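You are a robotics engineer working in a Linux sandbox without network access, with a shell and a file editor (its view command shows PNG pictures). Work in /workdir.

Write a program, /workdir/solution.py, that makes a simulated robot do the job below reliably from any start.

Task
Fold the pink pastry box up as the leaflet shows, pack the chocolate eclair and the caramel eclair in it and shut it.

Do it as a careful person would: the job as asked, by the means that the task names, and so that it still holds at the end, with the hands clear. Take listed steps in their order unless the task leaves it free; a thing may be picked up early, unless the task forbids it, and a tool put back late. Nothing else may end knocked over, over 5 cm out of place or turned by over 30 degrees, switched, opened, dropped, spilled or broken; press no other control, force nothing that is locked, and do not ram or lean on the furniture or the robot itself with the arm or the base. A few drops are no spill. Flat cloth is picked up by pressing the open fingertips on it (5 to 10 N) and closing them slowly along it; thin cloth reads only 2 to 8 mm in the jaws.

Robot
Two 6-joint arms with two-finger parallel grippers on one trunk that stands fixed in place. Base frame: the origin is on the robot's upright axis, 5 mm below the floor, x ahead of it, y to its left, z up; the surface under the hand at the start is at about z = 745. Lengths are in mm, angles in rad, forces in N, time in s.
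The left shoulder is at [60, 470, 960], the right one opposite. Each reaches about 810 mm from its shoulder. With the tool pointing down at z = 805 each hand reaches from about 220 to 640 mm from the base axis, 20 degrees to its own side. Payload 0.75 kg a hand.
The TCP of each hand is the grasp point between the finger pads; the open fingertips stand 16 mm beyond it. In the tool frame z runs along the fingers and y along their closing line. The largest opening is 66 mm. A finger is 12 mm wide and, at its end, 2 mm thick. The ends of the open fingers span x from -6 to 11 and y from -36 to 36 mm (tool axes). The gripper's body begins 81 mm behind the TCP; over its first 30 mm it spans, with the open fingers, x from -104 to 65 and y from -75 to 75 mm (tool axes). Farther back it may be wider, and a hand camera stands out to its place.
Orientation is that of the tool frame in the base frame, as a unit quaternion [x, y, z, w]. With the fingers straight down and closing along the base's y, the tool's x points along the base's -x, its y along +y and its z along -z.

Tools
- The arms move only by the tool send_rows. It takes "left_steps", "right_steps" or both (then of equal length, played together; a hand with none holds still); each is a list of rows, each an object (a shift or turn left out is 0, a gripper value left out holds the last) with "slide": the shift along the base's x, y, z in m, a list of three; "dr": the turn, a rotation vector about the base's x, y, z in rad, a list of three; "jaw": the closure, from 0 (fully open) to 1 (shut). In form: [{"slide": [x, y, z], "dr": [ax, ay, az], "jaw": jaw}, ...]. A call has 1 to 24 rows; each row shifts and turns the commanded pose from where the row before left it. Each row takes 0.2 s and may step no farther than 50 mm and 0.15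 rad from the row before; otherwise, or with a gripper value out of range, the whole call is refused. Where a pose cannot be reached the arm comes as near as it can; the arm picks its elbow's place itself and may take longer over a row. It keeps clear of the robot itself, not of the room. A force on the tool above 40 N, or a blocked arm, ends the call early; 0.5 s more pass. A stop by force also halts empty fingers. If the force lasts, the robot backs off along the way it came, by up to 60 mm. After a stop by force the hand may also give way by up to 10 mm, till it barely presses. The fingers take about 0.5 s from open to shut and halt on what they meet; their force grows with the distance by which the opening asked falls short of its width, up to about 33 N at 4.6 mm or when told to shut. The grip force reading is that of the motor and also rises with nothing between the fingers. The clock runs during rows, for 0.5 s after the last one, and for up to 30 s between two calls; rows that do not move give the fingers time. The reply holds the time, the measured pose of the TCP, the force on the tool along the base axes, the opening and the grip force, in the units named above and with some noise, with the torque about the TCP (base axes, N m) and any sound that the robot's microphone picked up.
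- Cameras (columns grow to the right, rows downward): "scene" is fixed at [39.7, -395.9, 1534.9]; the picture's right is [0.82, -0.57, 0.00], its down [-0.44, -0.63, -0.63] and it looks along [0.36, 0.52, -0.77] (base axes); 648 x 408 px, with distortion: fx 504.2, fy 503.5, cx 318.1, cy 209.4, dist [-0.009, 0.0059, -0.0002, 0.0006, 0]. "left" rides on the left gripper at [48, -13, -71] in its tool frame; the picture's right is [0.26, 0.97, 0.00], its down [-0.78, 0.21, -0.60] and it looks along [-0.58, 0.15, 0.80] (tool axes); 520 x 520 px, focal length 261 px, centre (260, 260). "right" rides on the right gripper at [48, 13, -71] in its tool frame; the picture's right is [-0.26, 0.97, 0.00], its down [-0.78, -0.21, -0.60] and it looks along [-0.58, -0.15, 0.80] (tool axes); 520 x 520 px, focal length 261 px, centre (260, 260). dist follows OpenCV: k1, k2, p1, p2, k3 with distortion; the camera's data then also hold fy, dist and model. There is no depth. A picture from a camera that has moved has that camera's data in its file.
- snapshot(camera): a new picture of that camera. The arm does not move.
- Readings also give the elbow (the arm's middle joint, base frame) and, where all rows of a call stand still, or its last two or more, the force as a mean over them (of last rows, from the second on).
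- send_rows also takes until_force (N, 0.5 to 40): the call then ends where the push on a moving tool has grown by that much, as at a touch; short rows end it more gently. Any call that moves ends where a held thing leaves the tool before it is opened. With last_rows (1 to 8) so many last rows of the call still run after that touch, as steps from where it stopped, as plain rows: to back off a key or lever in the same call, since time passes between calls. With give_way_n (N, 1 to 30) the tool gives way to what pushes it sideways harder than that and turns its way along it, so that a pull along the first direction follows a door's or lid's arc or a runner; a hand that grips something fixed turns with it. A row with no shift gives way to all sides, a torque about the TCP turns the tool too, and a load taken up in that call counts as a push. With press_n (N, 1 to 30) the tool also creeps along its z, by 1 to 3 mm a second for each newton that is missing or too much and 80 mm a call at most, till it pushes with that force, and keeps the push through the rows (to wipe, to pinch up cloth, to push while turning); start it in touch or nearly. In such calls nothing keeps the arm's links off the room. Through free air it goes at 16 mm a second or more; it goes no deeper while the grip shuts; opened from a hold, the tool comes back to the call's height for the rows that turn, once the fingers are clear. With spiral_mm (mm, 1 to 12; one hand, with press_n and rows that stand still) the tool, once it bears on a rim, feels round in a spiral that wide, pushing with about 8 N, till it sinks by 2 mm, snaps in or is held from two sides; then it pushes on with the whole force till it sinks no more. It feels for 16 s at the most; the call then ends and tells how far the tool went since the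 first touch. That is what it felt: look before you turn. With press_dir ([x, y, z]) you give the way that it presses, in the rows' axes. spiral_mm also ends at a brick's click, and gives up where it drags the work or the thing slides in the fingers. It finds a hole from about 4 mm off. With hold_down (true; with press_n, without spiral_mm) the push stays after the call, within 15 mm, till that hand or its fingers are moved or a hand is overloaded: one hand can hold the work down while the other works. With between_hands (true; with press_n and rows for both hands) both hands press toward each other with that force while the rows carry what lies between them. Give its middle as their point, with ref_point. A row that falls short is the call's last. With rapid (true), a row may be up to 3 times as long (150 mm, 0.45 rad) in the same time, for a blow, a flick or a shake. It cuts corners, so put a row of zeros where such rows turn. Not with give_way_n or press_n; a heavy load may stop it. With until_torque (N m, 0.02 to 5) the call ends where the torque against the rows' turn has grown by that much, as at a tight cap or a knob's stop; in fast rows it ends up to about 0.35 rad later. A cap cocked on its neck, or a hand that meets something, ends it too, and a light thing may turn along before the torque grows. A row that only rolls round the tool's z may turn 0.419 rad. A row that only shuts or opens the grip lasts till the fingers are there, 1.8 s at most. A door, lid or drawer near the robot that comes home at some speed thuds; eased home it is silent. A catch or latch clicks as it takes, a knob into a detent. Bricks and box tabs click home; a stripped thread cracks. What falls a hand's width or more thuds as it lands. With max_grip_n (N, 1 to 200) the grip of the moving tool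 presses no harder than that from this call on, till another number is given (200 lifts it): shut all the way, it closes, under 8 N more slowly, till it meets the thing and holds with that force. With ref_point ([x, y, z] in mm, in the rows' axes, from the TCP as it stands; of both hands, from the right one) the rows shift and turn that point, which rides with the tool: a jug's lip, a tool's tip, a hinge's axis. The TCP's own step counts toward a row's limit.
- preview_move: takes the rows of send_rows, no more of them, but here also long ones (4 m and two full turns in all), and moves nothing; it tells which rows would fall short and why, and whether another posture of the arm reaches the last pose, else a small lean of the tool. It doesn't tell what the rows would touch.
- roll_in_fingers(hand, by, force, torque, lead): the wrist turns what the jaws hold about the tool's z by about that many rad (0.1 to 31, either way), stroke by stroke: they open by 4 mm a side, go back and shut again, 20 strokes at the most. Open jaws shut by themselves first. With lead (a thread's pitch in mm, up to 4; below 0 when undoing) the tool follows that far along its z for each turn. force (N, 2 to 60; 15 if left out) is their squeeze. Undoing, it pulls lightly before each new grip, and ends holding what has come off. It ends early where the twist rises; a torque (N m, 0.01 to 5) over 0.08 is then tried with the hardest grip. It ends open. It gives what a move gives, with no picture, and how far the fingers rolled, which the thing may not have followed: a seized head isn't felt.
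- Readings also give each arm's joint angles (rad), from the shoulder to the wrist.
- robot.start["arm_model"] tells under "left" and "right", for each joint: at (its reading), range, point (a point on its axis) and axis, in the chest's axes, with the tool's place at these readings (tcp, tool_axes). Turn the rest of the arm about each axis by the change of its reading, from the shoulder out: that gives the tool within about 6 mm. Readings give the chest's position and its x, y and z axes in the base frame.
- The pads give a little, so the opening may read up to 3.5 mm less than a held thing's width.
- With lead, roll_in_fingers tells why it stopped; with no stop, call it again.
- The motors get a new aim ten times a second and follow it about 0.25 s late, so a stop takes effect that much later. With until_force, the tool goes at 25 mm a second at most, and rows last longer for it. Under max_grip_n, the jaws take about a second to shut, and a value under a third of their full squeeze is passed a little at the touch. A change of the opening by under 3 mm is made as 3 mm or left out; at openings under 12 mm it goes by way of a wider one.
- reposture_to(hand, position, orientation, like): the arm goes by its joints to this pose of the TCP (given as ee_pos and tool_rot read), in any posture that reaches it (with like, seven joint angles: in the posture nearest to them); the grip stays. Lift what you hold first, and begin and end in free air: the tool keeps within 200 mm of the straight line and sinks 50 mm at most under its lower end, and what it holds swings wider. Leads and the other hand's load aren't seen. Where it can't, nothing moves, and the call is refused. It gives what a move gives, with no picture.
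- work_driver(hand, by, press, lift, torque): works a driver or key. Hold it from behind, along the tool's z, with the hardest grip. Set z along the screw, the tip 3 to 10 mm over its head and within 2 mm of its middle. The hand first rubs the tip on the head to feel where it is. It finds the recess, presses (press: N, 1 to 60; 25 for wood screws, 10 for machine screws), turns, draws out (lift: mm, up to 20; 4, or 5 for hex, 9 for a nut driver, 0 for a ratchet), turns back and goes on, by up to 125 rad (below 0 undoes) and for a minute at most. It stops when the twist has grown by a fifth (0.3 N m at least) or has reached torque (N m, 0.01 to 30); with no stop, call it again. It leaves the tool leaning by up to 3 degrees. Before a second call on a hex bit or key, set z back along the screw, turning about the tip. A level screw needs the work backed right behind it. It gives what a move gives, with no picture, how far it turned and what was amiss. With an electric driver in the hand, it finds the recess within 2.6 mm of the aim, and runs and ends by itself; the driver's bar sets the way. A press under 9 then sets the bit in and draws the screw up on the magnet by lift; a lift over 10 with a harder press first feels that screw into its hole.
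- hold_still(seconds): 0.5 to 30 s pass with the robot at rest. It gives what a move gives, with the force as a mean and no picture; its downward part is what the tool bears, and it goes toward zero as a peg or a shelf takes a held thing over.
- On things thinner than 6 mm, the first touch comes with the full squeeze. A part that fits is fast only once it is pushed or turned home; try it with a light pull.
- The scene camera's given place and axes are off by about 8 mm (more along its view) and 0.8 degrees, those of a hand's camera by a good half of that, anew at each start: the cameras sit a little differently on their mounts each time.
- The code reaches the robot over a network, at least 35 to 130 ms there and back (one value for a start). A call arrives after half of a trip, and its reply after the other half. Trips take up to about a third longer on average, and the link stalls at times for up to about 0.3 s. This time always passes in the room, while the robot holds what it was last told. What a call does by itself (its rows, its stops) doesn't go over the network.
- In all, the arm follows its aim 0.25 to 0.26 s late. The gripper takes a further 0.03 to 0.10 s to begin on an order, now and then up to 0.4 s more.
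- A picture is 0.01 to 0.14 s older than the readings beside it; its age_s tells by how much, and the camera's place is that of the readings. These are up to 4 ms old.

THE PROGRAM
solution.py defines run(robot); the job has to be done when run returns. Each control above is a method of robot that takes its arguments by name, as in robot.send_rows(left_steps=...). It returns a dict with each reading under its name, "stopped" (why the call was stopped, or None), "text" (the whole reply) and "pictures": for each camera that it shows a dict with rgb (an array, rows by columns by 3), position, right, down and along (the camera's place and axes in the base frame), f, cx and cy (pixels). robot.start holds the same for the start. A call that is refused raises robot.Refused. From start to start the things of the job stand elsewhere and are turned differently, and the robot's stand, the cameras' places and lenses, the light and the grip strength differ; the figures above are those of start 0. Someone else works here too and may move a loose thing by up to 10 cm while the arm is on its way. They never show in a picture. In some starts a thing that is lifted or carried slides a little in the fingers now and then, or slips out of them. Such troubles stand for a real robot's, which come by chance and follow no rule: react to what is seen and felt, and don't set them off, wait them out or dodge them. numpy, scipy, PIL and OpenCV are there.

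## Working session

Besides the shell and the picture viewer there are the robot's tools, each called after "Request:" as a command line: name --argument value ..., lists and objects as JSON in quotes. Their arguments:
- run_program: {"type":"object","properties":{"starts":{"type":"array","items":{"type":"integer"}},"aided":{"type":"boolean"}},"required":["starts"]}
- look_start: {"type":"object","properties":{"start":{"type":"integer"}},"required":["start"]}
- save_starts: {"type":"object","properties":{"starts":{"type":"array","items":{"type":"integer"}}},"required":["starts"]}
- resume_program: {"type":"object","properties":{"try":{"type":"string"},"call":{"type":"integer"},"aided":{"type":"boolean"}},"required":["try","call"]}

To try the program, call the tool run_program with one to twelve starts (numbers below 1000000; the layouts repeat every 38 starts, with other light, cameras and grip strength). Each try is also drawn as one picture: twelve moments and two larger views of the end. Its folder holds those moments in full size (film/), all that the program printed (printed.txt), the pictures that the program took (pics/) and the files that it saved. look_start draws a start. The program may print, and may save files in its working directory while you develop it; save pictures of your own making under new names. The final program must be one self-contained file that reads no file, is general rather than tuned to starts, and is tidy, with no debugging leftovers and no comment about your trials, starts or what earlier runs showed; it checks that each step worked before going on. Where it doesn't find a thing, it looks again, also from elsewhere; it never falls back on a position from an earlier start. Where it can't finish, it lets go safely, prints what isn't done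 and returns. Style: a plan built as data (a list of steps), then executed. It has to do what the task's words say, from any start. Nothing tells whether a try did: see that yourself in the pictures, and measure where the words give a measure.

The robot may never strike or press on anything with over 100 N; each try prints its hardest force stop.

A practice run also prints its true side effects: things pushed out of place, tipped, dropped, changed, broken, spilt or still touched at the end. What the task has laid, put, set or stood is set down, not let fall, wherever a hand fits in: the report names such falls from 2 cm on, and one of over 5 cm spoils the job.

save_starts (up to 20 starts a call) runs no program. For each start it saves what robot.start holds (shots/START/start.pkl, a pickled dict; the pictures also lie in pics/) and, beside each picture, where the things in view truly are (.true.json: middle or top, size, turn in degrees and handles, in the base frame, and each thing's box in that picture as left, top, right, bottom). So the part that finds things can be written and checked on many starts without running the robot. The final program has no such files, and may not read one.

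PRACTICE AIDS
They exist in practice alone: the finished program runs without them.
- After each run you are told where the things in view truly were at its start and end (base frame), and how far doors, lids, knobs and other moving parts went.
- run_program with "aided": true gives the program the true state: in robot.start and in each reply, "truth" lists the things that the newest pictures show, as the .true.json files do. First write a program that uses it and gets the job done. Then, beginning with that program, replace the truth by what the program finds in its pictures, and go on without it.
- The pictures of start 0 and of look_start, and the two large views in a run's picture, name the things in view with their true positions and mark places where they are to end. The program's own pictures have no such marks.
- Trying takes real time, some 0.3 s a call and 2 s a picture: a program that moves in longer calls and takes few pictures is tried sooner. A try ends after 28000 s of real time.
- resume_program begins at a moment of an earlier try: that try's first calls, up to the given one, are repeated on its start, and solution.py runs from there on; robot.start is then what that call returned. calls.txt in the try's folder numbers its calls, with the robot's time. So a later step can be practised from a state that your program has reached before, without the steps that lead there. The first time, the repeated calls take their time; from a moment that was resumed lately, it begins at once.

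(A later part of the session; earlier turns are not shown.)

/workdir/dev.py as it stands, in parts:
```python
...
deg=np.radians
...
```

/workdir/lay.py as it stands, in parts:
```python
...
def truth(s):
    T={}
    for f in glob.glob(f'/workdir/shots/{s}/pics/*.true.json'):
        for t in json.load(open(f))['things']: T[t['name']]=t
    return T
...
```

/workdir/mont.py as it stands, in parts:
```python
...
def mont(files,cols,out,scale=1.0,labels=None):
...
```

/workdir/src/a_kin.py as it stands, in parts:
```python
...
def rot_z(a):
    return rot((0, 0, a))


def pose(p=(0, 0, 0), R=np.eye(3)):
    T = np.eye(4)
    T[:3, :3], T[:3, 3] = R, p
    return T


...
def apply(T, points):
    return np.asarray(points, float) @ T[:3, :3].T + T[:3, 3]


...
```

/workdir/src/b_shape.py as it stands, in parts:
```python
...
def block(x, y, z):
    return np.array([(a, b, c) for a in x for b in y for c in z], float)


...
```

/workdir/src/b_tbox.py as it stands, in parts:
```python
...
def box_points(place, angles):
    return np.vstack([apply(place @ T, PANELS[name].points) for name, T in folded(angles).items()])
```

```bash
cd /workdir && cat fing.py flat.py flat2.py mkcal.py rect.py
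```

```text
from dev0 import *
from scipy.optimize import least_squares
from scipy.ndimage import map_coordinates
from mont import mont
def mount(h):
    s=SIDE[h]; R=A([[0.256*s,0.967,0],[-0.7755,0.2055*s,-0.597],[-0.577,0.1525*s,0.802]]).T
    u,_,v=np.linalg.svd(R); return u@v,A([49.3,-12*s,-71.2])
def pj(h,c,P):
    R,t=mount(h); R=Ro.from_rotvec(c[3:]).as_matrix()@R; Q=(P-t-c[:3])@R; return 260+261*Q[...,:2]/Q[...,2:]
def edges(m,g,sg):
    x1,x2,z1,z2,e,t,ax,ay,bx,by=m
    S=A([1,sg,1.]); T1=A([x1,g/2+e,z1])*S; T1o=A([x1,g/2+e+t,z1])*S; T2=A([x2,g/2+e,z2])*S
    return [(T1o,T1o+A([ax,ay,-1])*S*42),(T2,T1),(T2+A([bx,by,-1])*S*55,T2)]
def samples(m,g):
    P=[];D=[];
    for sg in(-1,1):
        for k,((a,b),n) in enumerate(zip(edges(m,g,sg),(14,6,14))):
            if g<20 and k>0: continue
            t=np.linspace(.2,.8,n) if k==1 else np.linspace(0.05,0.95,n)
            P.append(a+(b-a)*t[:,None]); D.append(np.tile(unit(b-a)*sg,(n,1)))
    return np.vstack(P),np.vstack(D)
def normals(h,c,P,D):
    u=pj(h,c,P); d=pj(h,c,P+D*.1)-u; d/=np.linalg.norm(d,axis=1)[:,None]; return u,np.stack([d[:,1],-d[:,0]],1)
def lum(p): return cv2.GaussianBlur(p['rgb'].astype(np.float32).mean(2),(0,0),0.7)
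def search(G,u,n,r):
    s=np.arange(-r,r+.01,.25); X=u[:,None]+n[:,None]*s[:,None]; V=map_coordinates(G,[X[...,1]-.5,X[...,0]-.5],order=1,mode='nearest')
    d=V[:,6:]-V[:,:-6]; k=d.argmax(1); i=np.arange(len(u))
    good=(d[i,k]>10)&(k>0)&(k<d.shape[1]-1)&(u>3).all(1)&(u<517).all(1)
    return u+n*s[k+3][:,None],good
if __name__=='__main__':
    obs=[(66,-1,(162,169),(161,195),(0,168),(0,470)),(66,1,(354,219),(343,241),(520,303),(395,490)),(39.9,-1,(203,179),(201,206),(0,192),(68,485)),(39.9,1,(318,210),(310,234),(465,305),(343,490)),(12.9,1,(283,200),(275,225),(450,306),(286,490))]
    def dl(a,b,p): d=unit(b-a); return d[0]*(p[1]-a[1])-d[1]*(p[0]-a[0])
    def f(x):
        m,c=x[:10],np.r_[x[10:],0,0,0]; r=[]
        for g,sg,t1,t2,a,b in obs:
            E=[pj('left',c,A(e)) for e in edges(m,g,sg)]
            r+=[*(E[1][1]-t1),*(E[1][0]-t2),dl(*E[0],a),dl(*E[2],b)]
        return np.r_[r,m[2]-16,m[3]-16,m[0]+m[1]-4,m[5]-1.5]
    s=least_squares(f,[7,-3,16,16,0,1.5,.3,.3,-.2,0,0,0,0]); print(s.x.round(2),np.abs(s.fun).max()); m=s.x[:10]
    views=[];C=[]
    for st in range(38):
        r=pickle.load(open(f'shots/{st}/start.pkl','rb'))
        L=pickle.load(open(f'runs/006_start{st}/log.pkl','rb')) if st in(4,7,36) else None
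        for h in SIDE:
            G=lum(r['pictures'][h]); Gl=cv2.GaussianBlur(np.log(G+15),(0,0),2); P,D=samples(m,66); best=(-9,)
            _,n=normals(h,np.zeros(6),P,D)
            O=np.stack(np.meshgrid(*[np.arange(-12,12.1,1.5)]*3),-1).reshape(-1,3)
            U=pj(h,np.zeros(6),P[None]-O[:,None]); g=lambda X:map_coordinates(Gl,[X[...,1],X[...,0]],order=0,mode='nearest')
            sc=np.clip(g(U+4*n)-g(U-4*n),-1,.7).mean(1); C.append(np.r_[O[sc.argmax()],0,0,0]); views.append((h,len(C)-1,66,G))
            if L: 
                for c_,p,rr,t in (L[45:53] if h=='left' else L[99:107]): views.append((h,len(C)-1,rr[h+'_finger_gap'],lum(p)))
    C=A(C)
    for rad in(8,5,3,3):
        M=[]
        for h,i,g,G in views:
            u,n=normals(h,C[i],*samples(m,g)); M.append((*search(G,u,n,rad),n))
        def f(x):
            m,C=x[:10],x[10:].reshape(-1,6)
            return np.concatenate([(((pj(h,C[i],samples(m,g)[0])-q)*n).sum(1))[gd] for (h,i,g,G),(q,gd,n) in zip(views,M)]+[(C/A([4,4,4,.007,.007,.007])).ravel()*.5])
        from scipy.sparse import lil_matrix
        x0=np.r_[m,C.ravel()]; N=len(f(x0)); S=lil_matrix((N,len(x0))); k=0
        for (h,i,g,G),(q,gd,n) in zip(views,M): S[k:k+gd.sum(),:10]=1; S[k:k+gd.sum(),10+6*i:16+6*i]=1; k+=gd.sum()
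        for j in range(C.size): S[k+j,10+j]=1
        from scipy.optimize._numdiff import approx_derivative
        for it in range(4):
            r=f(x0); J=approx_derivative(f,x0,sparsity=S,method='2-point').toarray(); w=1/(1+(r/1.)**2); w[k:]=1
            x0=x0-np.linalg.solve(J.T@(J*w[:,None]),J.T@(w*r))
        m,C=x0[:10],x0[10:].reshape(-1,6); print(m.round(3),np.median(np.abs(r[:k])),C.std(0).round(4),C[::2].mean(0).round(3))
    print(np.abs(C).max(0))
    pickle.dump((m,C),open('fing.pkl','wb'))
from rect import *
from scipy.ndimage import map_coordinates
HALF=[(0,-96.5),(3.8,-97.3),(7,-99.4),(9.2,-102.7),(10,-106.5),(80,-106.5),(80,-104.5),(101,-104.5),(127,-88),(127,-60),(122,-55),(83,-55),(83,-53),(138,-53),(138,-48.2),(198,-47),(198,-9),(201,-9),(201,9),(198,9),(198,47),(138,48.2),(138,53),(83,53),(83,55),(122,55),(127,60),(127,88),(101,104.5),(80,104.5),(80,106.5),(72,106.5),(72,108),(83,111),(94,119),(106,133),(118,152),(118,184),(72,200),(72,206),(67,206),(67,234),(65.5,241.6),(61,248),(54.6,252.5),(47,254),(0,254)]
def outline(HALF,step=4):
    H=A(HALF,float); O=np.vstack([H,(H*[-1,1])[-2:0:-1]]); P=[];D=[]
    for a,b in zip(O,np.roll(O,-1,0)):
        n=int(np.linalg.norm(b-a)/step)
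        for t in (np.arange(n)+.5)/max(n,1): P.append([*(a+(b-a)*t),3]); D.append([*unit(b-a),0])
    P,D=A(P),A(D); N=np.stack([D[:,1],-D[:,0],0*D[:,0]],1)
    k=A([cv2.pointPolygonTest(O.astype(np.float32),tuple((p+5*n)[:2]),False)<0 for p,n in zip(P,N)])
    return O,P[k],D[k],N[k]
def pinks(p):
    I=p['rgb'].astype(np.float32); I=cv2.GaussianBlur(I,(0,0),0.8); R,G,B=I[...,0],I[...,1],I[...,2]
    return R+B-2*G,np.log((R+15)*(B+15)/(G+15)**2),I.mean(2)
def fit(p,Rt,model,mask,rads=(40,25,15,8,4,3,3)):
    _,P0,D,N=model; lin,nor,lum=pinks(p); R,t=Rt; R0,t0=Rt
    for rad in rads:
        v=(t-P0); side=(v*N).sum(1)/v[:,2]; P=P0.copy()
        u=proj(p,P,(R,t)); d=proj(p,P+D*.1,(R,t))-u; d/=np.linalg.norm(d,axis=1)[:,None]; n=np.stack([-d[:,1],d[:,0]],1)
        s=np.arange(-rad-3,rad+3.01,.5); X=u[:,None]+n[:,None]*s[:,None]; g=lambda I,c=0:map_coordinates(I,[X[...,1]-.5,X[...,0]-.5],order=1,cval=c)
        V=g(lin); W=g(nor); bad=g(mask,1)>0.01
        sc=(V[:,4:-8]-V[:,8:-4])*(W[:,:-12]>.2)*(W[:,12:]<.22)*~bad[:,:-12]*~bad[:,12:]
        k=np.clip(sc.argmax(1),1,sc.shape[1]-2); i=np.arange(len(u)); a,b,c=sc[i,k-1],sc[i,k],sc[i,k+1]
        off=s[k+6]+.5*np.clip(.5*(a-c)/(a-2*b+c-1e-6),-1,1); good=(b>8)&(((P-t)@R)[:,2]>20); q=u+n*off[:,None]
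        if good.sum()<10: return None
        for it in range(3):
            f=lambda x:((proj(p,P,(Ro.from_rotvec(x[3:]).as_matrix()@R,t+x[:3]))-q)*n).sum(1)[good]
            r=f(np.zeros(6)); J=np.stack([(f(e*1e-4)-r)/1e-4 for e in np.eye(6)],1); sg=max(rad/6,.5)
            w=1/(1+(r/sg)**2)/sg**2/(1+(np.maximum(side[good],0)*3*3/sg)**2)
            Pm=np.diag(1/A([30,30,30,.1,.1,.1])**2); H=J.T@(J*w[:,None])+Pm
            x=-np.linalg.solve(H,J.T@(w*r)+Pm@np.r_[t-t0,Ro.from_matrix(R@R0.T).as_rotvec()]); R=Ro.from_rotvec(x[3:]).as_matrix()@R; t=t+x[:3]
    fit.dbg=(P[good],r,side[good],np.linalg.norm(proj(p,P+N,(R,t))-u,axis=1)[good])
    return (R,t),H,good.sum(),np.median(np.abs(r[side[good]<0])) if (side[good]<0).any() else 9
def truepose(st):
    import json,glob
    K={'back wall':(0,79),'front wall':(0,-79),'left inner wall':(-171.7,0),'right inner wall':(171.7,0),'lid':(0,156.4)}
    for s,n in((-1,'left'),(1,'right')): K.update({n+' back ear':(102.25*s,77.65),n+' front ear':(102.25*s,-77.65),n+' outer wall':(111*s,0),n+' wall top':(141.85*s,0),n+' lid wing':(91.7*s,157.1)})
    T={t['name'][16:]:t for f in glob.glob(f'shots/{st}/pics/*.true.json') for t in json.load(open(f))['things'] if t['name'].startswith('pink')}
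    a=A([complex(*K[k]) for k in K if k in T]); b=A([complex(*T[k]['centre'][:2]) for k in K if k in T])
    yaw=np.angle(((b-b.mean())*np.conj(a-a.mean())).sum()); c=b.mean()-a.mean()*np.exp(1j*yaw)
    return A([c.real,c.imag,T['']['foot_top_z'][0]]),yaw
if __name__=='__main__':
    model=outline(HALF); acc=0;wt=0; out={}
    for st in(4,7,36):
        L=pickle.load(open(f'runs/006_start{st}/log.pkl','rb')); c,yaw=truepose(st); Rb=Rz(yaw)
        for h,LL in(('left',L[:45]),('right',L[54:99])):
            mask=cv2.dilate((np.percentile([p['rgb'].mean(2) for _,p,_,_ in LL],80,axis=0)<55).astype(np.float32),np.ones((5,5))); res=[]
            for _,p,r,_ in LL:
                R,t=camRt(p); o=fit(p,(Rb.T@R,Rb.T@(t-c)),model,mask)
                res.append((o,{k:v for k,v in r.items() if k!='truth'}))
                if o and o[2]>100 and o[3]<.5:
                    kw=dict(xr=(-210,210),yr=(-115,265),s=4,Rt=o[0])
                    im=rect(p,A([0,0,3]),0,**kw).astype(np.float32); w=rect({**p,'rgb':np.dstack([1-mask]*3)},A([0,0,3]),0,**kw)>.99
                    acc=acc+im*w; wt=wt+w
            out[st,h]=res; print(st,h,[(int(o[2]),float(round(o[3],1))) if o else None for o,_ in res][:14])
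    pickle.dump(out,open('flat.pkl','wb'))
    im=((acc+acc[:,::-1])/(wt+wt[:,::-1]+1e-6)).astype(np.uint8); cv2.imwrite('v/mean.png',im)
    O=model[0]; cv2.polylines(im,[np.int32(np.stack([(O[:,0]+210)*4,(265-O[:,1])*4],1))],True,(0,255,0),1)
    cv2.imwrite('v/a.png',im[:,800:])
from flat import *
import flat
out=pickle.load(open('flat.pkl','rb')); H=A(HALF,float)
data=[]
for st in(4,7,36):
    L=pickle.load(open(f'runs/006_start{st}/log.pkl','rb'))
    for h,LL in(('left',L[:45]),('right',L[54:99])):
        mask=cv2.dilate((np.percentile([p['rgb'].mean(2) for _,p,_,_ in LL],80,axis=0)<55).astype(np.float32),np.ones((5,5)))
        for i,(_,p,r,_) in enumerate(LL): data.append((st,h,i,p,mask))
for it in range(4):
    model=outline(H,3); D=[]
    for st,h,i,p,mask in data:
        o,r=out[st,h][i]
        if not o: continue
        o=fit(p,o[0],model,mask,(5,3,3)); out[st,h][i]=(o,r)
        if o and o[2]>100: D.append(np.column_stack(fit.dbg))
    D=np.vstack(D); D=D[D[:,4]<0]; D[:,0]=abs(D[:,0]); print(np.median(abs(D[:,3])))
    rows=[];rhs=[]
    for k,(a,b) in enumerate(zip(H,H[1:])):
        d=unit(b-a); n=A([d[1],-d[0]]); t=(D[:,:2]-a)@d/np.linalg.norm(b-a); on=(abs((D[:,:2]-a)@n)<.01)&(t>0)&(t<1)
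        for lo,hi in((0,.5),(.5,1)):
            m=on&(t>=lo)&(t<=hi)
            if m.sum()>20:
                row=np.zeros(H.shape); tt=t[m].mean(); row[k]=n*(1-tt); row[k+1]=n*tt; rows.append(row.ravel()); rhs.append(-np.median(D[m,3]/D[m,5]))
    J=A(rows)
    if it<3: H=H+np.linalg.solve(J.T@J+.05*np.eye(H.size),J.T@A(rhs)).reshape(-1,2); H[[0,-1],0]=0
print([tuple(v) for v in H.round(1).tolist()])
pickle.dump(out,open('flat.pkl','wb'))
acc=0;wt=0
for st,h,i,p,mask in data[::2]:
    o,r=out[st,h][i]
    if o and o[2]>150:
        kw=dict(xr=(-210,210),yr=(-115,265),s=2,Rt=o[0]); im=rect(p,A([0,0,3]),0,**kw).astype(np.float32).mean(2); w=rect({**p,'rgb':np.dstack([1-mask]*3)},A([0,0,3]),0,**kw)[...,0]>.99; acc=acc+im*w; wt=wt+w
im=acc/(wt+1e-6)
from scipy.ndimage import gaussian_filter1d as gf
col=gf(im[:,340:500].mean(1),2,order=2); row=gf(im[450:500].mean(0),2,order=2)
print([265-(np.argmax(col[int((265-y)*2)-8:int((265-y)*2)+9])+int((265-y)*2)-8)/2 for y in(-51.5,51.5,106.5,206)])
print([(np.argmax(row[int((210+y)*2)-6:int((210+y)*2)+7])+int((210+y)*2)-6)/2-210 for y in(-145,-138,-83,83,138,145)])
# cached calibration from the big data set (dev only)
import pickle,sys
from flat import truepose
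exec(open('src/a_kin.py').read())
out=pickle.load(open('flat.pkl','rb')); m,C=pickle.load(open('fing.pkl','rb')); cal={}
np.set_printoptions(suppress=True,linewidth=200)
for (st,h),res in out.items():
    c,yaw=truepose(st); B=pose(c,rot_z(yaw)); cm=C[2*st+(h=='right')]+[-2.1,0,1.35,0,0,0]; M0=nominal_mount(h)
    D=[(inverse(h,pose(r[h+'_ee_pos'],Rotation.from_quat(r[h+'_tool_rot']).as_matrix())),pose(o[0][1],o[0][0]),np.linalg.cholesky(np.linalg.inv(np.linalg.inv(o[1])+np.diag([.3**2]*3+[.001**2]*3))).T) for o,r in res if o and o[2]>110 and o[3]<.2]
    a=Arm(h); M=pose(M0[:3,3]+cm[:3],rot(cm[3:])@M0[:3,:3])
    def f(x):
        a.offsets=x[:6]; a.base=B@nudge(x[6:12])@inv(B); a.mount=TIP@nudge(x[12:])@inv(TIP)@M
        return np.r_[np.ravel([W@difference(inv(B)@a.camera(q),T) for q,T,W in D]),x/np.r_[[.05]*6,[10]*3,[.02]*3,[.1]*3,[.002]*3]]
    s=least_squares(f,np.zeros(18),loss='soft_l1',x_scale='jac'); f(s.x); print(st,h,s.x.round(3),np.mean(s.fun**2).round(2))
    cal[st,h]=dict(offsets=a.offsets,base=a.base,mount=a.mount); cal[st]=B
pickle.dump(cal,open('cal.pkl','wb'))
from dev0 import *
from mont import mont
def camRt(p): return np.column_stack([p['right'],p['down'],p['along']]),A(p['position'],float)
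def proj(p,P,Rt=None):
    R,t=Rt or camRt(p); Q=(P-t)@R
    return np.stack([p['cx']+p['f']*Q[...,0]/Q[...,2],p['cy']+p.get('fy',p['f'])*Q[...,1]/Q[...,2]],-1)
def rect(p,c,yaw,xr=(-220,220),yr=(-130,280),s=2,Rt=None):
    X,Y=np.meshgrid(np.arange(xr[0],xr[1],1/s),np.arange(yr[1],yr[0],-1/s))
    P=np.stack([X,Y,0*X],-1)@Rz(yaw).T+c
    U=proj(p,P,Rt).astype(np.float32)
    return cv2.remap(p['rgb'][...,::-1],U[...,0],U[...,1],cv2.INTER_CUBIC)
if __name__=='__main__':
    L=pickle.load(open('runs/005_start4/log.pkl','rb'))
    I=[]
    for c,p,r,t in L[3:9]:
        im=rect(p,A([326.7,-13.8,735]),np.radians(-89.3),s=1.4)
        for a,b in [((-83,-51.5),(83,51.5)),((-198,-45),(198,45)),((-125,-106.5),(125,106.5)),((-72,106.5),(72,254))]:
            f=lambda q:(int((q[0]+220)*1.4),int((280-q[1])*1.4))
            cv2.rectangle(im,f(a),f(b),(0,255,0),1)
        I.append(im)
    mont(I,3,'v/a.png')
```

```bash
cd /workdir && cat fake.py lay.py top.py solution.py ident3.py last.sh mont.py; ls shots/0 shots/0/pics 2>/dev/null; ls runs | tail -20; du -sh runs; df -h . | tail -1
```

```text
# dry run of solution.py on an ideal robot
import sys,pickle,runpy
from dev import *
class Fake:
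    class Refused(Exception): pass
    def __init__(s,start):
        s.start=start; s.q={h:np.delete(start[h+'_joint angles'],2) for h in HANDS}; s.r=dict(start); s.T={h:pose(start[h+'_ee_pos'],Rotation.from_quat(start[h+'_tool_rot']).as_matrix()) for h in HANDS}
    def out(s):
        for h in HANDS: T=forward(h,s.q[h]); s.r.update({h+'_ee_pos':T[:3,3],h+'_tool_rot':Rotation.from_matrix(T[:3,:3]).as_quat(),h+'_joint angles':np.insert(s.q[h],2,0)})
        return dict(s.r)
    def send_rows(s,**k):
        for h in HANDS:
            for r in k.get(h+'_steps',[]):
                s.T[h]=pose(s.T[h][:3,3]+1000*np.array(r.get('slide',[0,0,0])),rot(r.get('dr',[0,0,0]))@s.T[h][:3,:3])
                a=Arm(h); c=a.follow(s.T[h]@TIP,s.q[h])[0]; c=a.follow(s.T[h]@TIP,c)[0]; c=c+a.sag*weight_torques(h,c); fr=a.friction+LOAD_FRICTION*np.abs(weight_torques(h,c)); s.q[h]=np.clip(s.q[h],c-fr,c+fr)
                if 'jaw' in r: s.r[h+'_finger_gap']=66*(1-r['jaw'])
        s.r['time_s']+=.5+.2*len(k.get('left_steps') or k['right_steps']); return s.out()
    def reposture_to(s,**k): return s.out()
    def hold_still(s,seconds): s.r["time_s"]+=seconds; return s.out()
    def snapshot(s,camera): return {'pictures':s.start['pictures']}
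import os; os.makedirs('/tmp/f',exist_ok=True); st=pickle.load(open(f'shots/{sys.argv[1]}/start.pkl','rb')); st['time_s']=float(sys.argv[2]) if len(sys.argv)>2 else 0.; os.chdir('/tmp/f')
try: runpy.run_path('/workdir/solution.py')['run'](Fake(st))
finally:
    sys.stdout=sys.__stdout__; L=open('out.txt').read().split('\n'); print(*[a+' before '+b[:18] for a,b in zip(L,L[1:]) if 'CLEAR' in a][:25],sep='\n'); print('last:',L[-2][:100])
import json,glob
from dev import *
def truth(s):
    T={}
    for f in glob.glob(f'/workdir/shots/{s}/pics/*.true.json'):
        for t in json.load(open(f))['things']: T[t['name']]=t
    return T
if __name__=='__main__':
    for k,t in truth(3).items():
        if 'pastry box ' not in k: print(t)
    tiles=[]
    for s in range(40):
        im=np.full((190,250,3),255,np.uint8); tiles.append(im)
        if s>37: continue
        T=truth(s); px=lambda P:np.c_[125-np.atleast_2d(P)[:,1]*.21,200-np.atleast_2d(P)[:,0]*.21].round().astype(np.int32)
        b=T['pink pastry box']; B=pose(b['centre'],rot_z(deg(b['yaw'])))
        for n,p in PANELS.items(): cv2.fillPoly(im,[px(apply(B,np.c_[p.outline,np.zeros(len(p.outline))]))],(150,120,230) if n=='floor' else (200,190,250))
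        for k,t in T.items():
            if 'pastry box' in k or 'goal' in k: continue
            w,h=np.array(t['size'][:2])/2; cv2.polylines(im,[px(apply(pose(t['centre'],rot_z(deg(t['yaw']))),[(-w,-h,0),(w,-h,0),(w,h,0),(-w,h,0)]))],True,(0,0,0))
        for y in(470,-470): cv2.circle(im,tuple(px([60,y])[0].tolist()),4,(255,0,0),-1)
        cv2.drawMarker(im,tuple(px([385,50])[0].tolist()),(0,160,0),0,8); cv2.putText(im,str(s),(3,15),0,.5,(0,0,200),1); cv2.rectangle(im,(0,0),(249,189),(180,180,180))
    cv2.imwrite('v/a.png',np.vstack([np.hstack(tiles[i:i+5]) for i in range(0,40,5)]))
import sys
from lay import *
def topview(p,z=742,k=.27):
    X,Y=np.meshgrid(np.arange(900,100,-1/k),np.arange(750,-750,-1/k),indexing='ij'); P=np.stack([X,Y,X*0+z],-1)-p['position']
    d=P@p['along']; return cv2.remap(p['rgb'],(p['cx']+p['f']*(P@p['right'])/d).astype('f4'),(p['cy']+p['f']*(P@p['down'])/d).astype('f4'),1)[...,::-1].copy()
if __name__=='__main__':
  T=[]
  for s in map(int,sys.argv[1:]):
    im=topview(pickle.load(open(f'shots/{s}/start.pkl','rb'))['pictures']['scene']); px=lambda x,y:(int((750-y)*.27),int((900-x)*.27))
    cv2.drawMarker(im,px(385,50),(0,200,0),0,8); cv2.circle(im,px(430,-290),30,(255,0,0)); cv2.putText(im,str(s),(3,15),0,.5,(0,0,255),2); T.append(im)
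  cv2.imwrite('v/a.png',np.vstack([np.hstack(T[i:i+4]) for i in range(0,len(T),4)]))
import sys; sys.path.insert(0,'/workdir')
from prims import *
def run(robot):
  d=Dev(robot); g=d.rig; L,Rt='left','right'
  try:
    sg=1
    for tag,R,gap,P,v in(('vert open 12',tool(0,5,(-1,0,0)),66,12,50),('vert open 4',tool(0,5,(-1,0,0)),66,4,50),('vert shut 6',tool(0,5,(-1,0,0)),0,6,50),('vert shut 6 fast',tool(0,5,(-1,0,0)),0,6,150),
        ('30 camup',tool(0,30,(1,0,1)),0,6,50),('30 camup',tool(0,30,(1,0,1)),0,6,50),('30 camdown',tool(0,30,(-1,0,0)),0,6,50),('30 camdown',tool(0,30,(-1,0,0)),0,6,50),('30 side',tool(0,30,(0,-1,0)),0,6,50),('30 side',tool(0,30,(0,-1,0)),0,6,50)):
      d.hold(L,-30,0,R,P,gap=gap); d.snap('scene'); g.wait(1); b0=np.array(tbox(g.reply)['centre']); p0=g.tip(L)[:3,3]
      rel(d,L,(-sg*60,0,0),speed=v,F=(0,0,-P)); print('RES',tag,(g.tip(L)[:3,3]-p0).round(),tbox(g.reply)['centre']-b0,g.reply['left_ft_force']); d.unhold(L); d.rebox(); sg=-sg
    d.swing(Rt,(300,60,150),tool(180,5,(1,0,0)),66); d.snap(Rt); g.wait(1); t=thing(d,'white eclair tray'); print(t)
    d.B=pose([*t['centre'][:2],d.B[2,3]],rot_z(deg(t['yaw']))); g.move({Rt:[d.T((0,79,60),tool(0,0,(-1,0,0)))]},gaps={Rt:66}); d.snap(Rt)
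    R=tool(0,15,(-1,0,0)); d.go(Rt,(0,79,20),R,gap=24); d.go(Rt,(0,79,5),R,20,F=(0,0,-2),tag='rim'); d.snap(Rt); rel(d,Rt,(0,0,0),gap=0,rows=5,F=(0,0,-1),tag='pinched'); print(g.gap(Rt))
    for dp in((-50,0,0),(0,60,0),(50,-60,0)):
      rel(d,Rt,dp,F=(0,0,-1),tag='moved'); t=thing(d,'white eclair tray'); print('RES',apply(inv(d.B),t['centre']),t['yaw'],g.gap(Rt))
    letgo(d,Rt)
  finally: d.save()
from ident import *
for st,h in [(4,'left')]:
    prev=None
    for o,r in out[st,h][:22]:
        q=q6(r[h+'_joint angles']); qc=ik(h,*r['cmd'][h])
        if prev is not None: print(q.round(2),((qc-q)*1000).round(0),(qc-prev).round(2))
        prev=qc
for st,h in out:
    R=out[st,h]; Q=A([q6(r[h+'_joint angles']) for o,r in R]); CM=[r['cmd'][h] for o,r in R]; QC=A([ik(h,*c) for c in CM])
    def f(x):
        x=x.reshape(-1,6); E=[]
        for i in range(1,len(Q)):
            d=np.tanh((Q[i]-Q[i-1])/.01); p,Rr,_,_=fk(h,Q[i]+x[0]+x[1]*d+x[2]*grav(h,Q[i]))
            E.append(np.r_[p+x[3,:3]*1000-CM[i][0],Ro.from_matrix(Ro.from_rotvec(x[4,3:]).as_matrix()@Rr@Ro.from_rotvec(x[3,3:]).as_matrix()@CM[i][1].T).as_rotvec()*200])
        f.E=A(E); return np.r_[np.ravel(E),x.ravel()*30]
    s=least_squares(f,np.zeros(30),loss='soft_l1'); print(st,h,*(s.x.reshape(-1,6)*1000).round(0),f.E.std(0).round(1))
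ls -d /workdir/runs/* | tail -1
import sys,cv2,numpy as np
def mont(files,cols,out,scale=1.0,labels=None):
    ims=[cv2.imread(f) if isinstance(f,str) else f for f in files]
    ims=[cv2.resize(i,None,fx=scale,fy=scale,interpolation=cv2.INTER_AREA if scale<1 else cv2.INTER_CUBIC) for i in ims]
    h=max(i.shape[0] for i in ims);w=max(i.shape[1] for i in ims)
    rows=(len(ims)+cols-1)//cols
    M=np.zeros((rows*h,cols*w,3),np.uint8)
    for k,i in enumerate(ims):
        i=i.copy()
        if labels: cv2.putText(i,str(labels[k]),(5,20),0,0.6,(0,255,255),2)
        M[(k//cols)*h:(k//cols)*h+i.shape[0],(k%cols)*w:(k%cols)*w+i.shape[1]]=i
    cv2.imwrite(out,M)
if __name__=='__main__':
    import os
    mont(sys.argv[4:],int(sys.argv[2]),sys.argv[1],float(sys.argv[3]),[os.path.basename(f) for f in sys.argv[4:]])
shots/0:
pics
start.pkl

shots/0/pics:
000_left.json
000_left.png
000_left.true.json
000_right.json
000_right.png
000_right.true.json
000_scene.json
000_scene.png
000_scene.true.json
036_start36
037_start36
038_start36
039_start36
040_start36
041_start36
042_start36
043_start36
044_start36
045_start36
046_start36
047_start36
048_start36
049_start36
050_start36
051_start36
052_start36
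053_start36
054_start36
055_start36
939M	runs
/dev/vda        252G  2.5G   79G   3% /
```

View /workdir/start0/pics/000_scene.png

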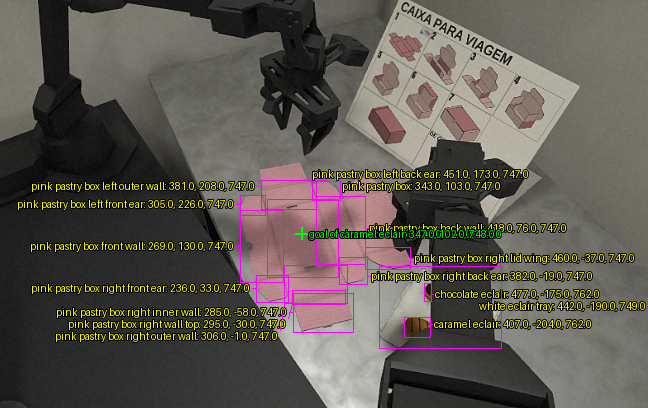

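```bash
cd /workdir && python3 lay.py && cp v/a.png v/lay.png && python3 top.py 0 1 2 3 11 15 19 28 30 31 33 37 && cp v/a.png v/top.png
```

```text
{'name': 'pink pastry box', 'centre': [273.0, 233.0, 748.0], 'size': [166.0, 103.0, 3.0], 'yaw': -72.0, 'tilt': 0, 'foot_top_z': [747.0, 750.0], 'box': [121, 0, 271, 59]}
{'name': 'chocolate eclair', 'centre': [525.0, -82.0, 763.0], 'size': [101.0, 35.0, 25.0], 'yaw': -160.0, 'tilt': 0, 'foot_top_z': [751.0, 776.0]}
{'name': 'caramel eclair', 'centre': [496.0, -11.0, 763.0], 'size': [101.0, 36.0, 25.0], 'yaw': -156.0, 'tilt': 0, 'foot_top_z': [751.0, 776.0], 'box': [0, 116, 26, 159]}
```

View /workdir/v/lay.png

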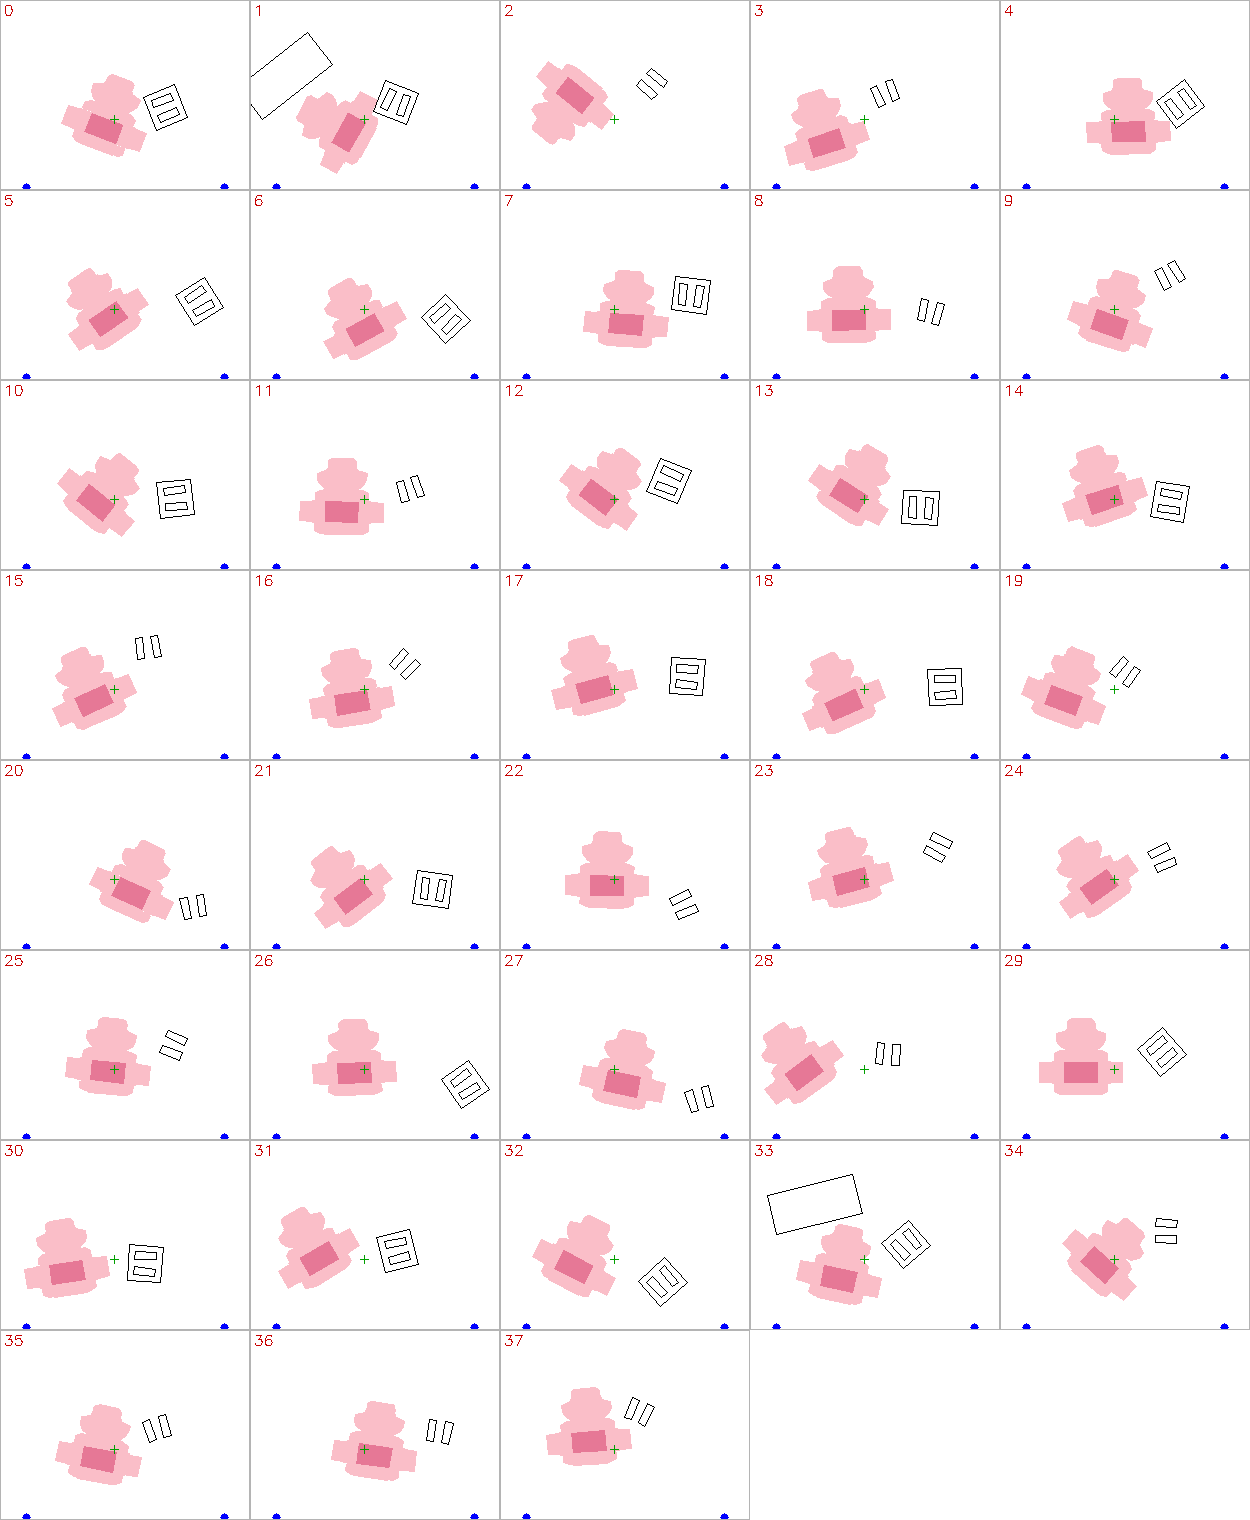

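View /workdir/v/top.png

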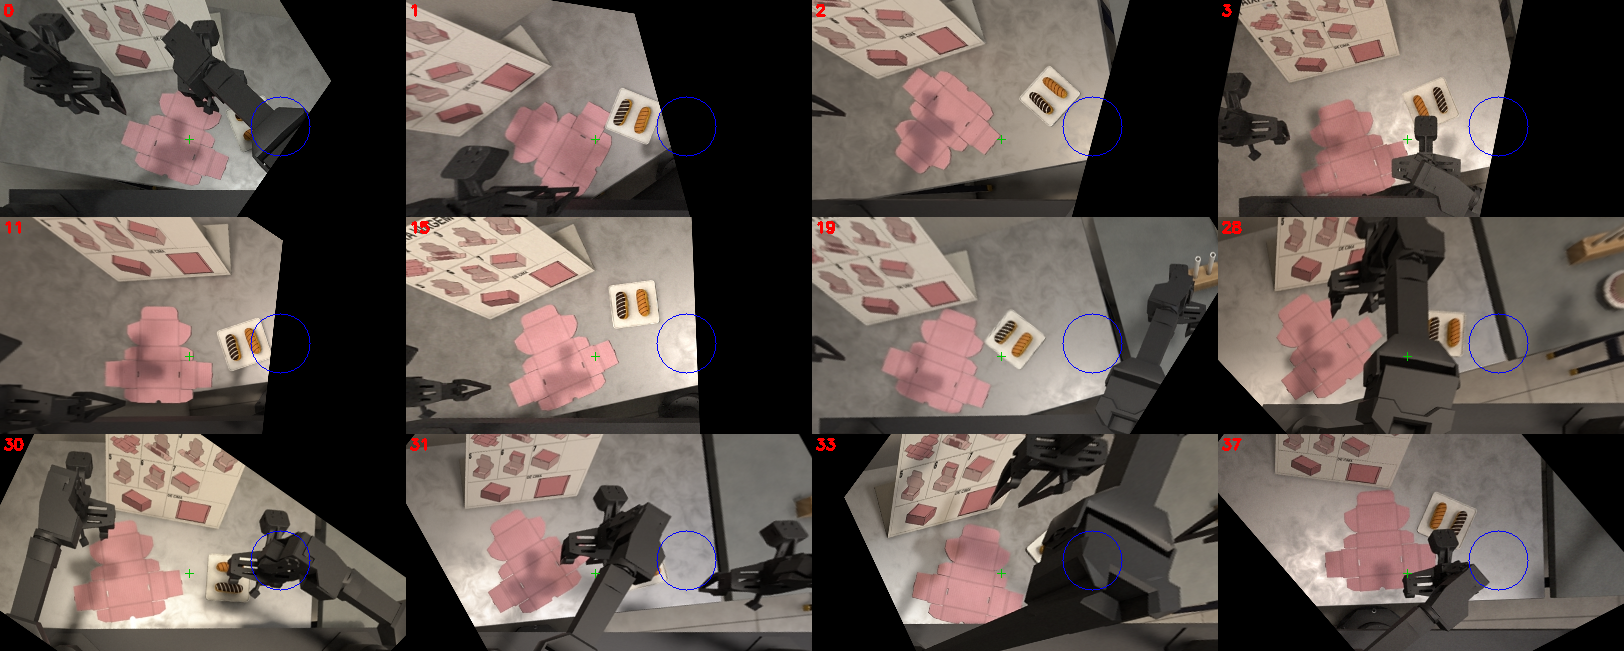

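```bash
cd /workdir && ls runs/043_start36/pics runs/053_start36/pics runs/054_start36/pics runs/043_start36/film | grep -v json | tr '\n' ' '; python3 mont.py v/a.png 3 0.9 $(ls runs/043_start36/pics/*.png | tail -3) $(ls runs/053_start36/pics/*.png | tail -4 | head -2) $(ls runs/054_start36/pics/*.png | tail -1)
```

```text
runs/043_start36/film: 00_262s.png 01_276s.png 02_276s.png 03_291s.png 04_291s.png 05_307s.png 06_307s.png 07_324s.png 08_324s.png 09_335s.png 10_335s.png 11_336s.png  runs/043_start36/pics: 243_scene.png 244_left.png 245_right.png  runs/053_start36/pics: 308_left.png 309_scene.png 312_left.png 313_scene.png 324_scene.png 325_left.png 326_right.png  runs/054_start36/pics: 259_scene.png 262_right.png 267_right.png 276_right.png 279_right.png 284_right.png 293_right.png 295_scene.png 296_left.png 297_right.png 
```

View /workdir/v/a.png

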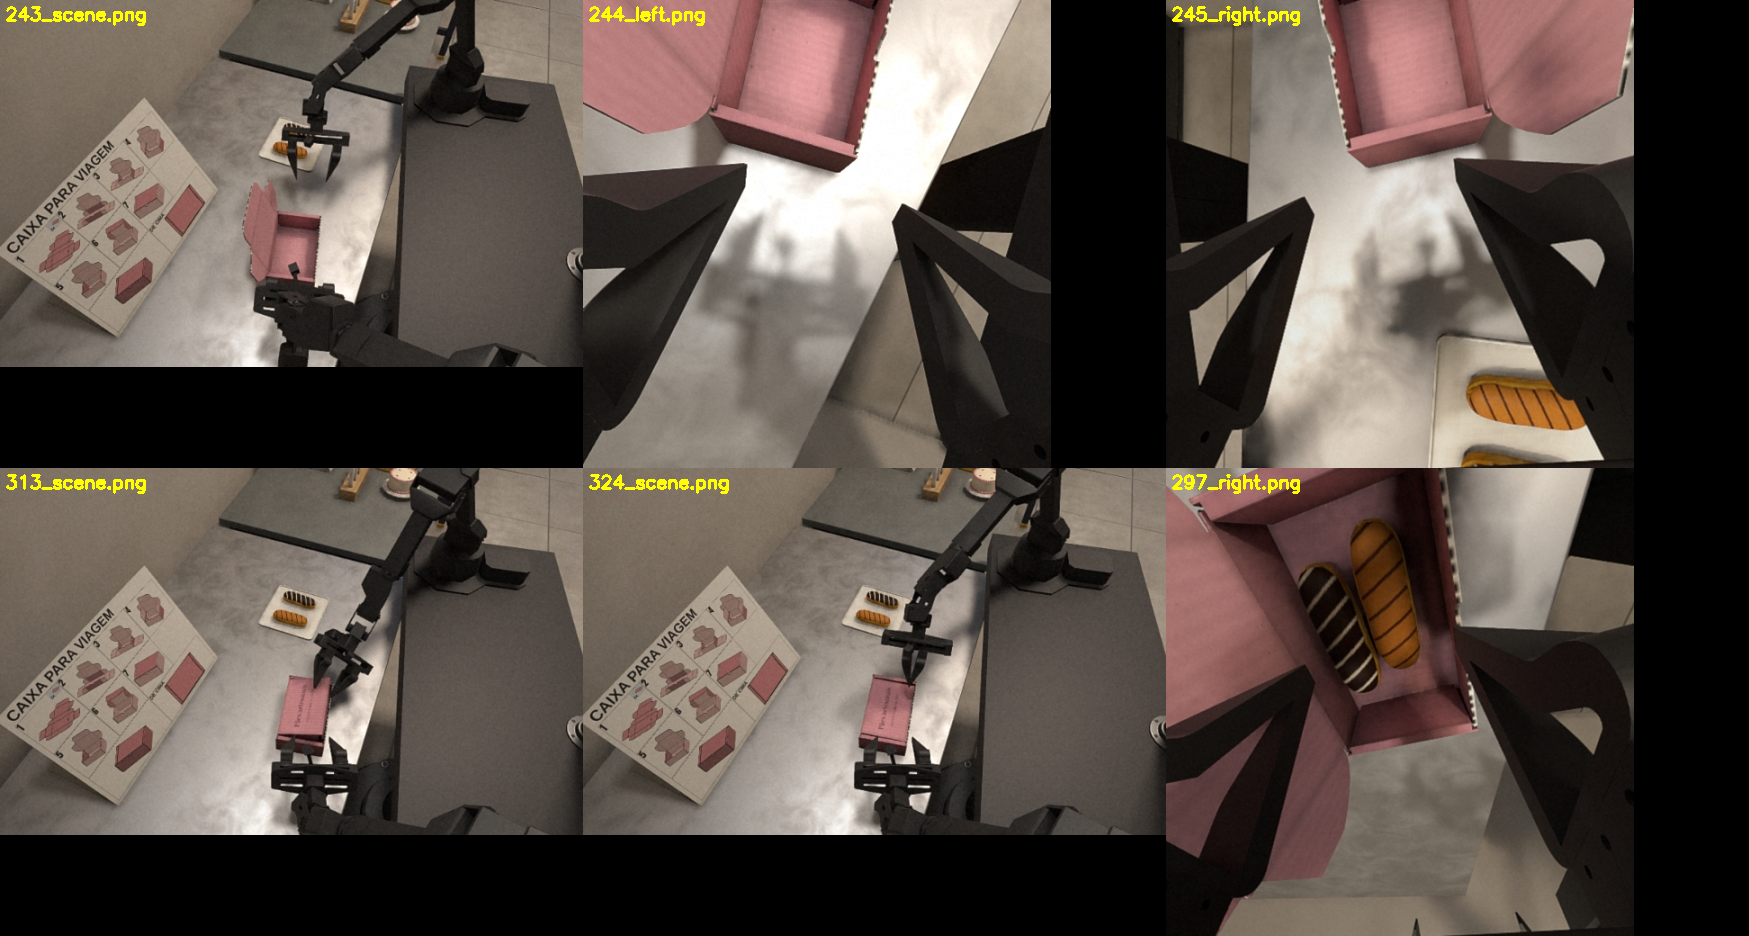

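```bash
cd /workdir && cat > t1.py <<'E'
from lay import *
o=[]
for s in range(38):
    r=pickle.load(open(f'shots/{s}/start.pkl','rb')); b=truth(s)['pink pastry box']; B=pose((*b['centre'][:2],b['foot_top_z'][0]),rot_z(deg(b['yaw'])))
    for c,p in r['pictures'].items():
        I=cv2.GaussianBlur(p['rgb'].astype('f4'),(0,0),1); K=np.log((I[...,0]+15)*(I[...,2]+15)/(I[...,1]+15)**2); L=I.mean(2)
        def at(P):
            Q=(P-p['position'])@np.c_[p['right'],p['down'],p['along']]; u=(Q[:,:2]/Q[:,2:]*p['f']+(p['cx'],p['cy'])).astype(int); k=(u>=0).all(1)&(u<L.shape[::-1]).all(1)&(Q[:,2]>0); u=u[k]; u=u[L[u[:,1],u[:,0]]>70]; return K[u[:,1],u[:,0]],L[u[:,1],u[:,0]]
        a,la=at(box_points(B,{})); t,lt=at(apply(B,block(np.r_[-230:-140:8,140:230:8],np.r_[70:260:8],[0])))
        if len(a)>100 and len(t)>50: o.append((c=='scene',np.percentile(a,35),np.percentile(a,80),np.median(t),np.median(la),np.median(lt),np.percentile(L,8),np.percentile(L,20)))
o=np.array(o)
for k in(0,1): print(np.percentile(o[o[:,0]==k],[0,10,50,90,100],axis=0).round(2))
print({k:v for k,v in p.items() if k!='rgb'},{k:v for k,v in r['pictures']['scene'].items() if k!='rgb'})
print(np.unique(np.round([pickle.load(open(f'shots/{s}/start.pkl','rb'))['pictures']['scene']['position'] for s in range(38)],-2),axis=0).tolist())
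E
python3 t1.py; ls runs/040_start36/pics/*.png runs/02[0-9]*/pics/*left.png | tail -12 | tr '\n' ' '
```

```text
[[  0.    -0.03   0.3   -0.04 112.79 100.9   10.93  19.87]
 [  0.     0.29   0.31  -0.03 125.78 113.5   14.34  23.42]
 [  0.     0.31   0.33  -0.01 147.93 137.34  17.55  28.6 ]
 [  0.     0.34   0.36   0.01 164.71 174.24  20.89  34.76]
 [  0.     0.43   0.45   0.12 178.8  207.21  23.67  50.09]]
[[  1.     0.27   0.28  -0.04 125.82  91.51  18.06  37.28]
 [  1.     0.29   0.31  -0.03 134.12 118.23  21.89  41.31]
 [  1.     0.31   0.33  -0.01 144.34 139.39  31.23  53.54]
 [  1.     0.33   0.35   0.02 168.29 158.17  41.45  69.07]
 [  1.     0.34   0.36   0.02 181.35 174.29  57.1   75.08]]
{'position': array([ 261.9,  157.8, 1143. ]), 'right': array([-0.26,  0.97,  0.01]), 'down': array([0.78, 0.2 , 0.59]), 'along': array([ 0.57,  0.16, -0.8 ]), 'f': 261.0, 'cx': 260.0, 'cy': 260.0, 'age_s': 0.084} {'position': array([ 271.5,  501. , 1827.9]), 'right': array([-0.76, -0.65,  0.  ]), 'down': array([-0.6 ,  0.69, -0.41]), 'along': array([ 0.27, -0.31, -0.91]), 'f': 554.4, 'cx': 318.1, 'cy': 209.4, 'fy': 553.6, 'dist': array([-0.01,  0.01, -0.  ,  0.  ,  0.  ]), 'model': 'radial', 'age_s': 0.113}
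[[-1100.0, -1300.0, 1900.0], [-300.0, -800.0, 1600.0], [-300.0, -500.0, 1300.0], [-300.0, -400.0, 1400.0], [-200.0, -400.0, 1300.0], [-200.0, -400.0, 1600.0], [-200.0, -300.0, 1500.0], [-100.0, -900.0, 2200.0], [-100.0, 0.0, 2100.0], [0.0, -1000.0, 1500.0], [-0.0, -800.0, 1600.0], [0.0, -400.0, 1500.0], [-0.0, -0.0, 2100.0], [-0.0, 700.0, 1500.0], [100.0, -800.0, 1600.0], [100.0, -600.0, 1700.0], [100.0, 200.0, 1700.0], [100.0, 700.0, 1400.0], [200.0, -800.0, 1600.0], [200.0, -600.0, 1300.0], [200.0, 600.0, 1600.0], [200.0, 700.0, 1400.0], [200.0, 700.0, 1800.0], [300.0, -600.0, 1400.0], [300.0, -500.0, 1600.0], [300.0, -0.0, 1700.0], [300.0, 500.0, 1600.0], [300.0, 500.0, 1800.0], [300.0, 600.0, 1500.0], [300.0, 700.0, 1400.0], [300.0, 700.0, 1500.0], [300.0, 800.0, 1400.0], [400.0, -800.0, 1700.0], [400.0, -600.0, 1400.0], [400.0, 600.0, 1500.0], [500.0, -600.0, 1400.0], [500.0, 600.0, 1600.0]]
runs/022_start36/pics/090_left.png runs/023_start36/pics/136_left.png runs/024_start36/pics/171_left.png runs/025_start36/pics/172_left.png runs/026_start36/pics/171_left.png runs/027_start36/pics/170_left.png runs/029_start36/pics/186_left.png runs/040_start36/pics/192_scene.png runs/040_start36/pics/193_left.png runs/040_start36/pics/194_right.png 
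```

```bash
cd /workdir && cat > t1.py <<'E'
import cv2,numpy as np
from mont import mont
F=['runs/022_start36/pics/090_left.png','runs/023_start36/pics/136_left.png','runs/040_start36/pics/193_left.png']
I=[cv2.imread(f) for f in F]
def K(i):
    I=cv2.GaussianBlur(i.astype('f4'),(0,0),.8); k=np.log((I[...,0]+15)*(I[...,2]+15)/(I[...,1]+15)**2); return cv2.applyColorMap(np.clip((k+.1)*400,0,255).astype('u1'),cv2.COLORMAP_VIRIDIS)
mont(I+[K(i) for i in I],3,'v/a.png')
E
python3 t1.py
```

```text
(no output)
```

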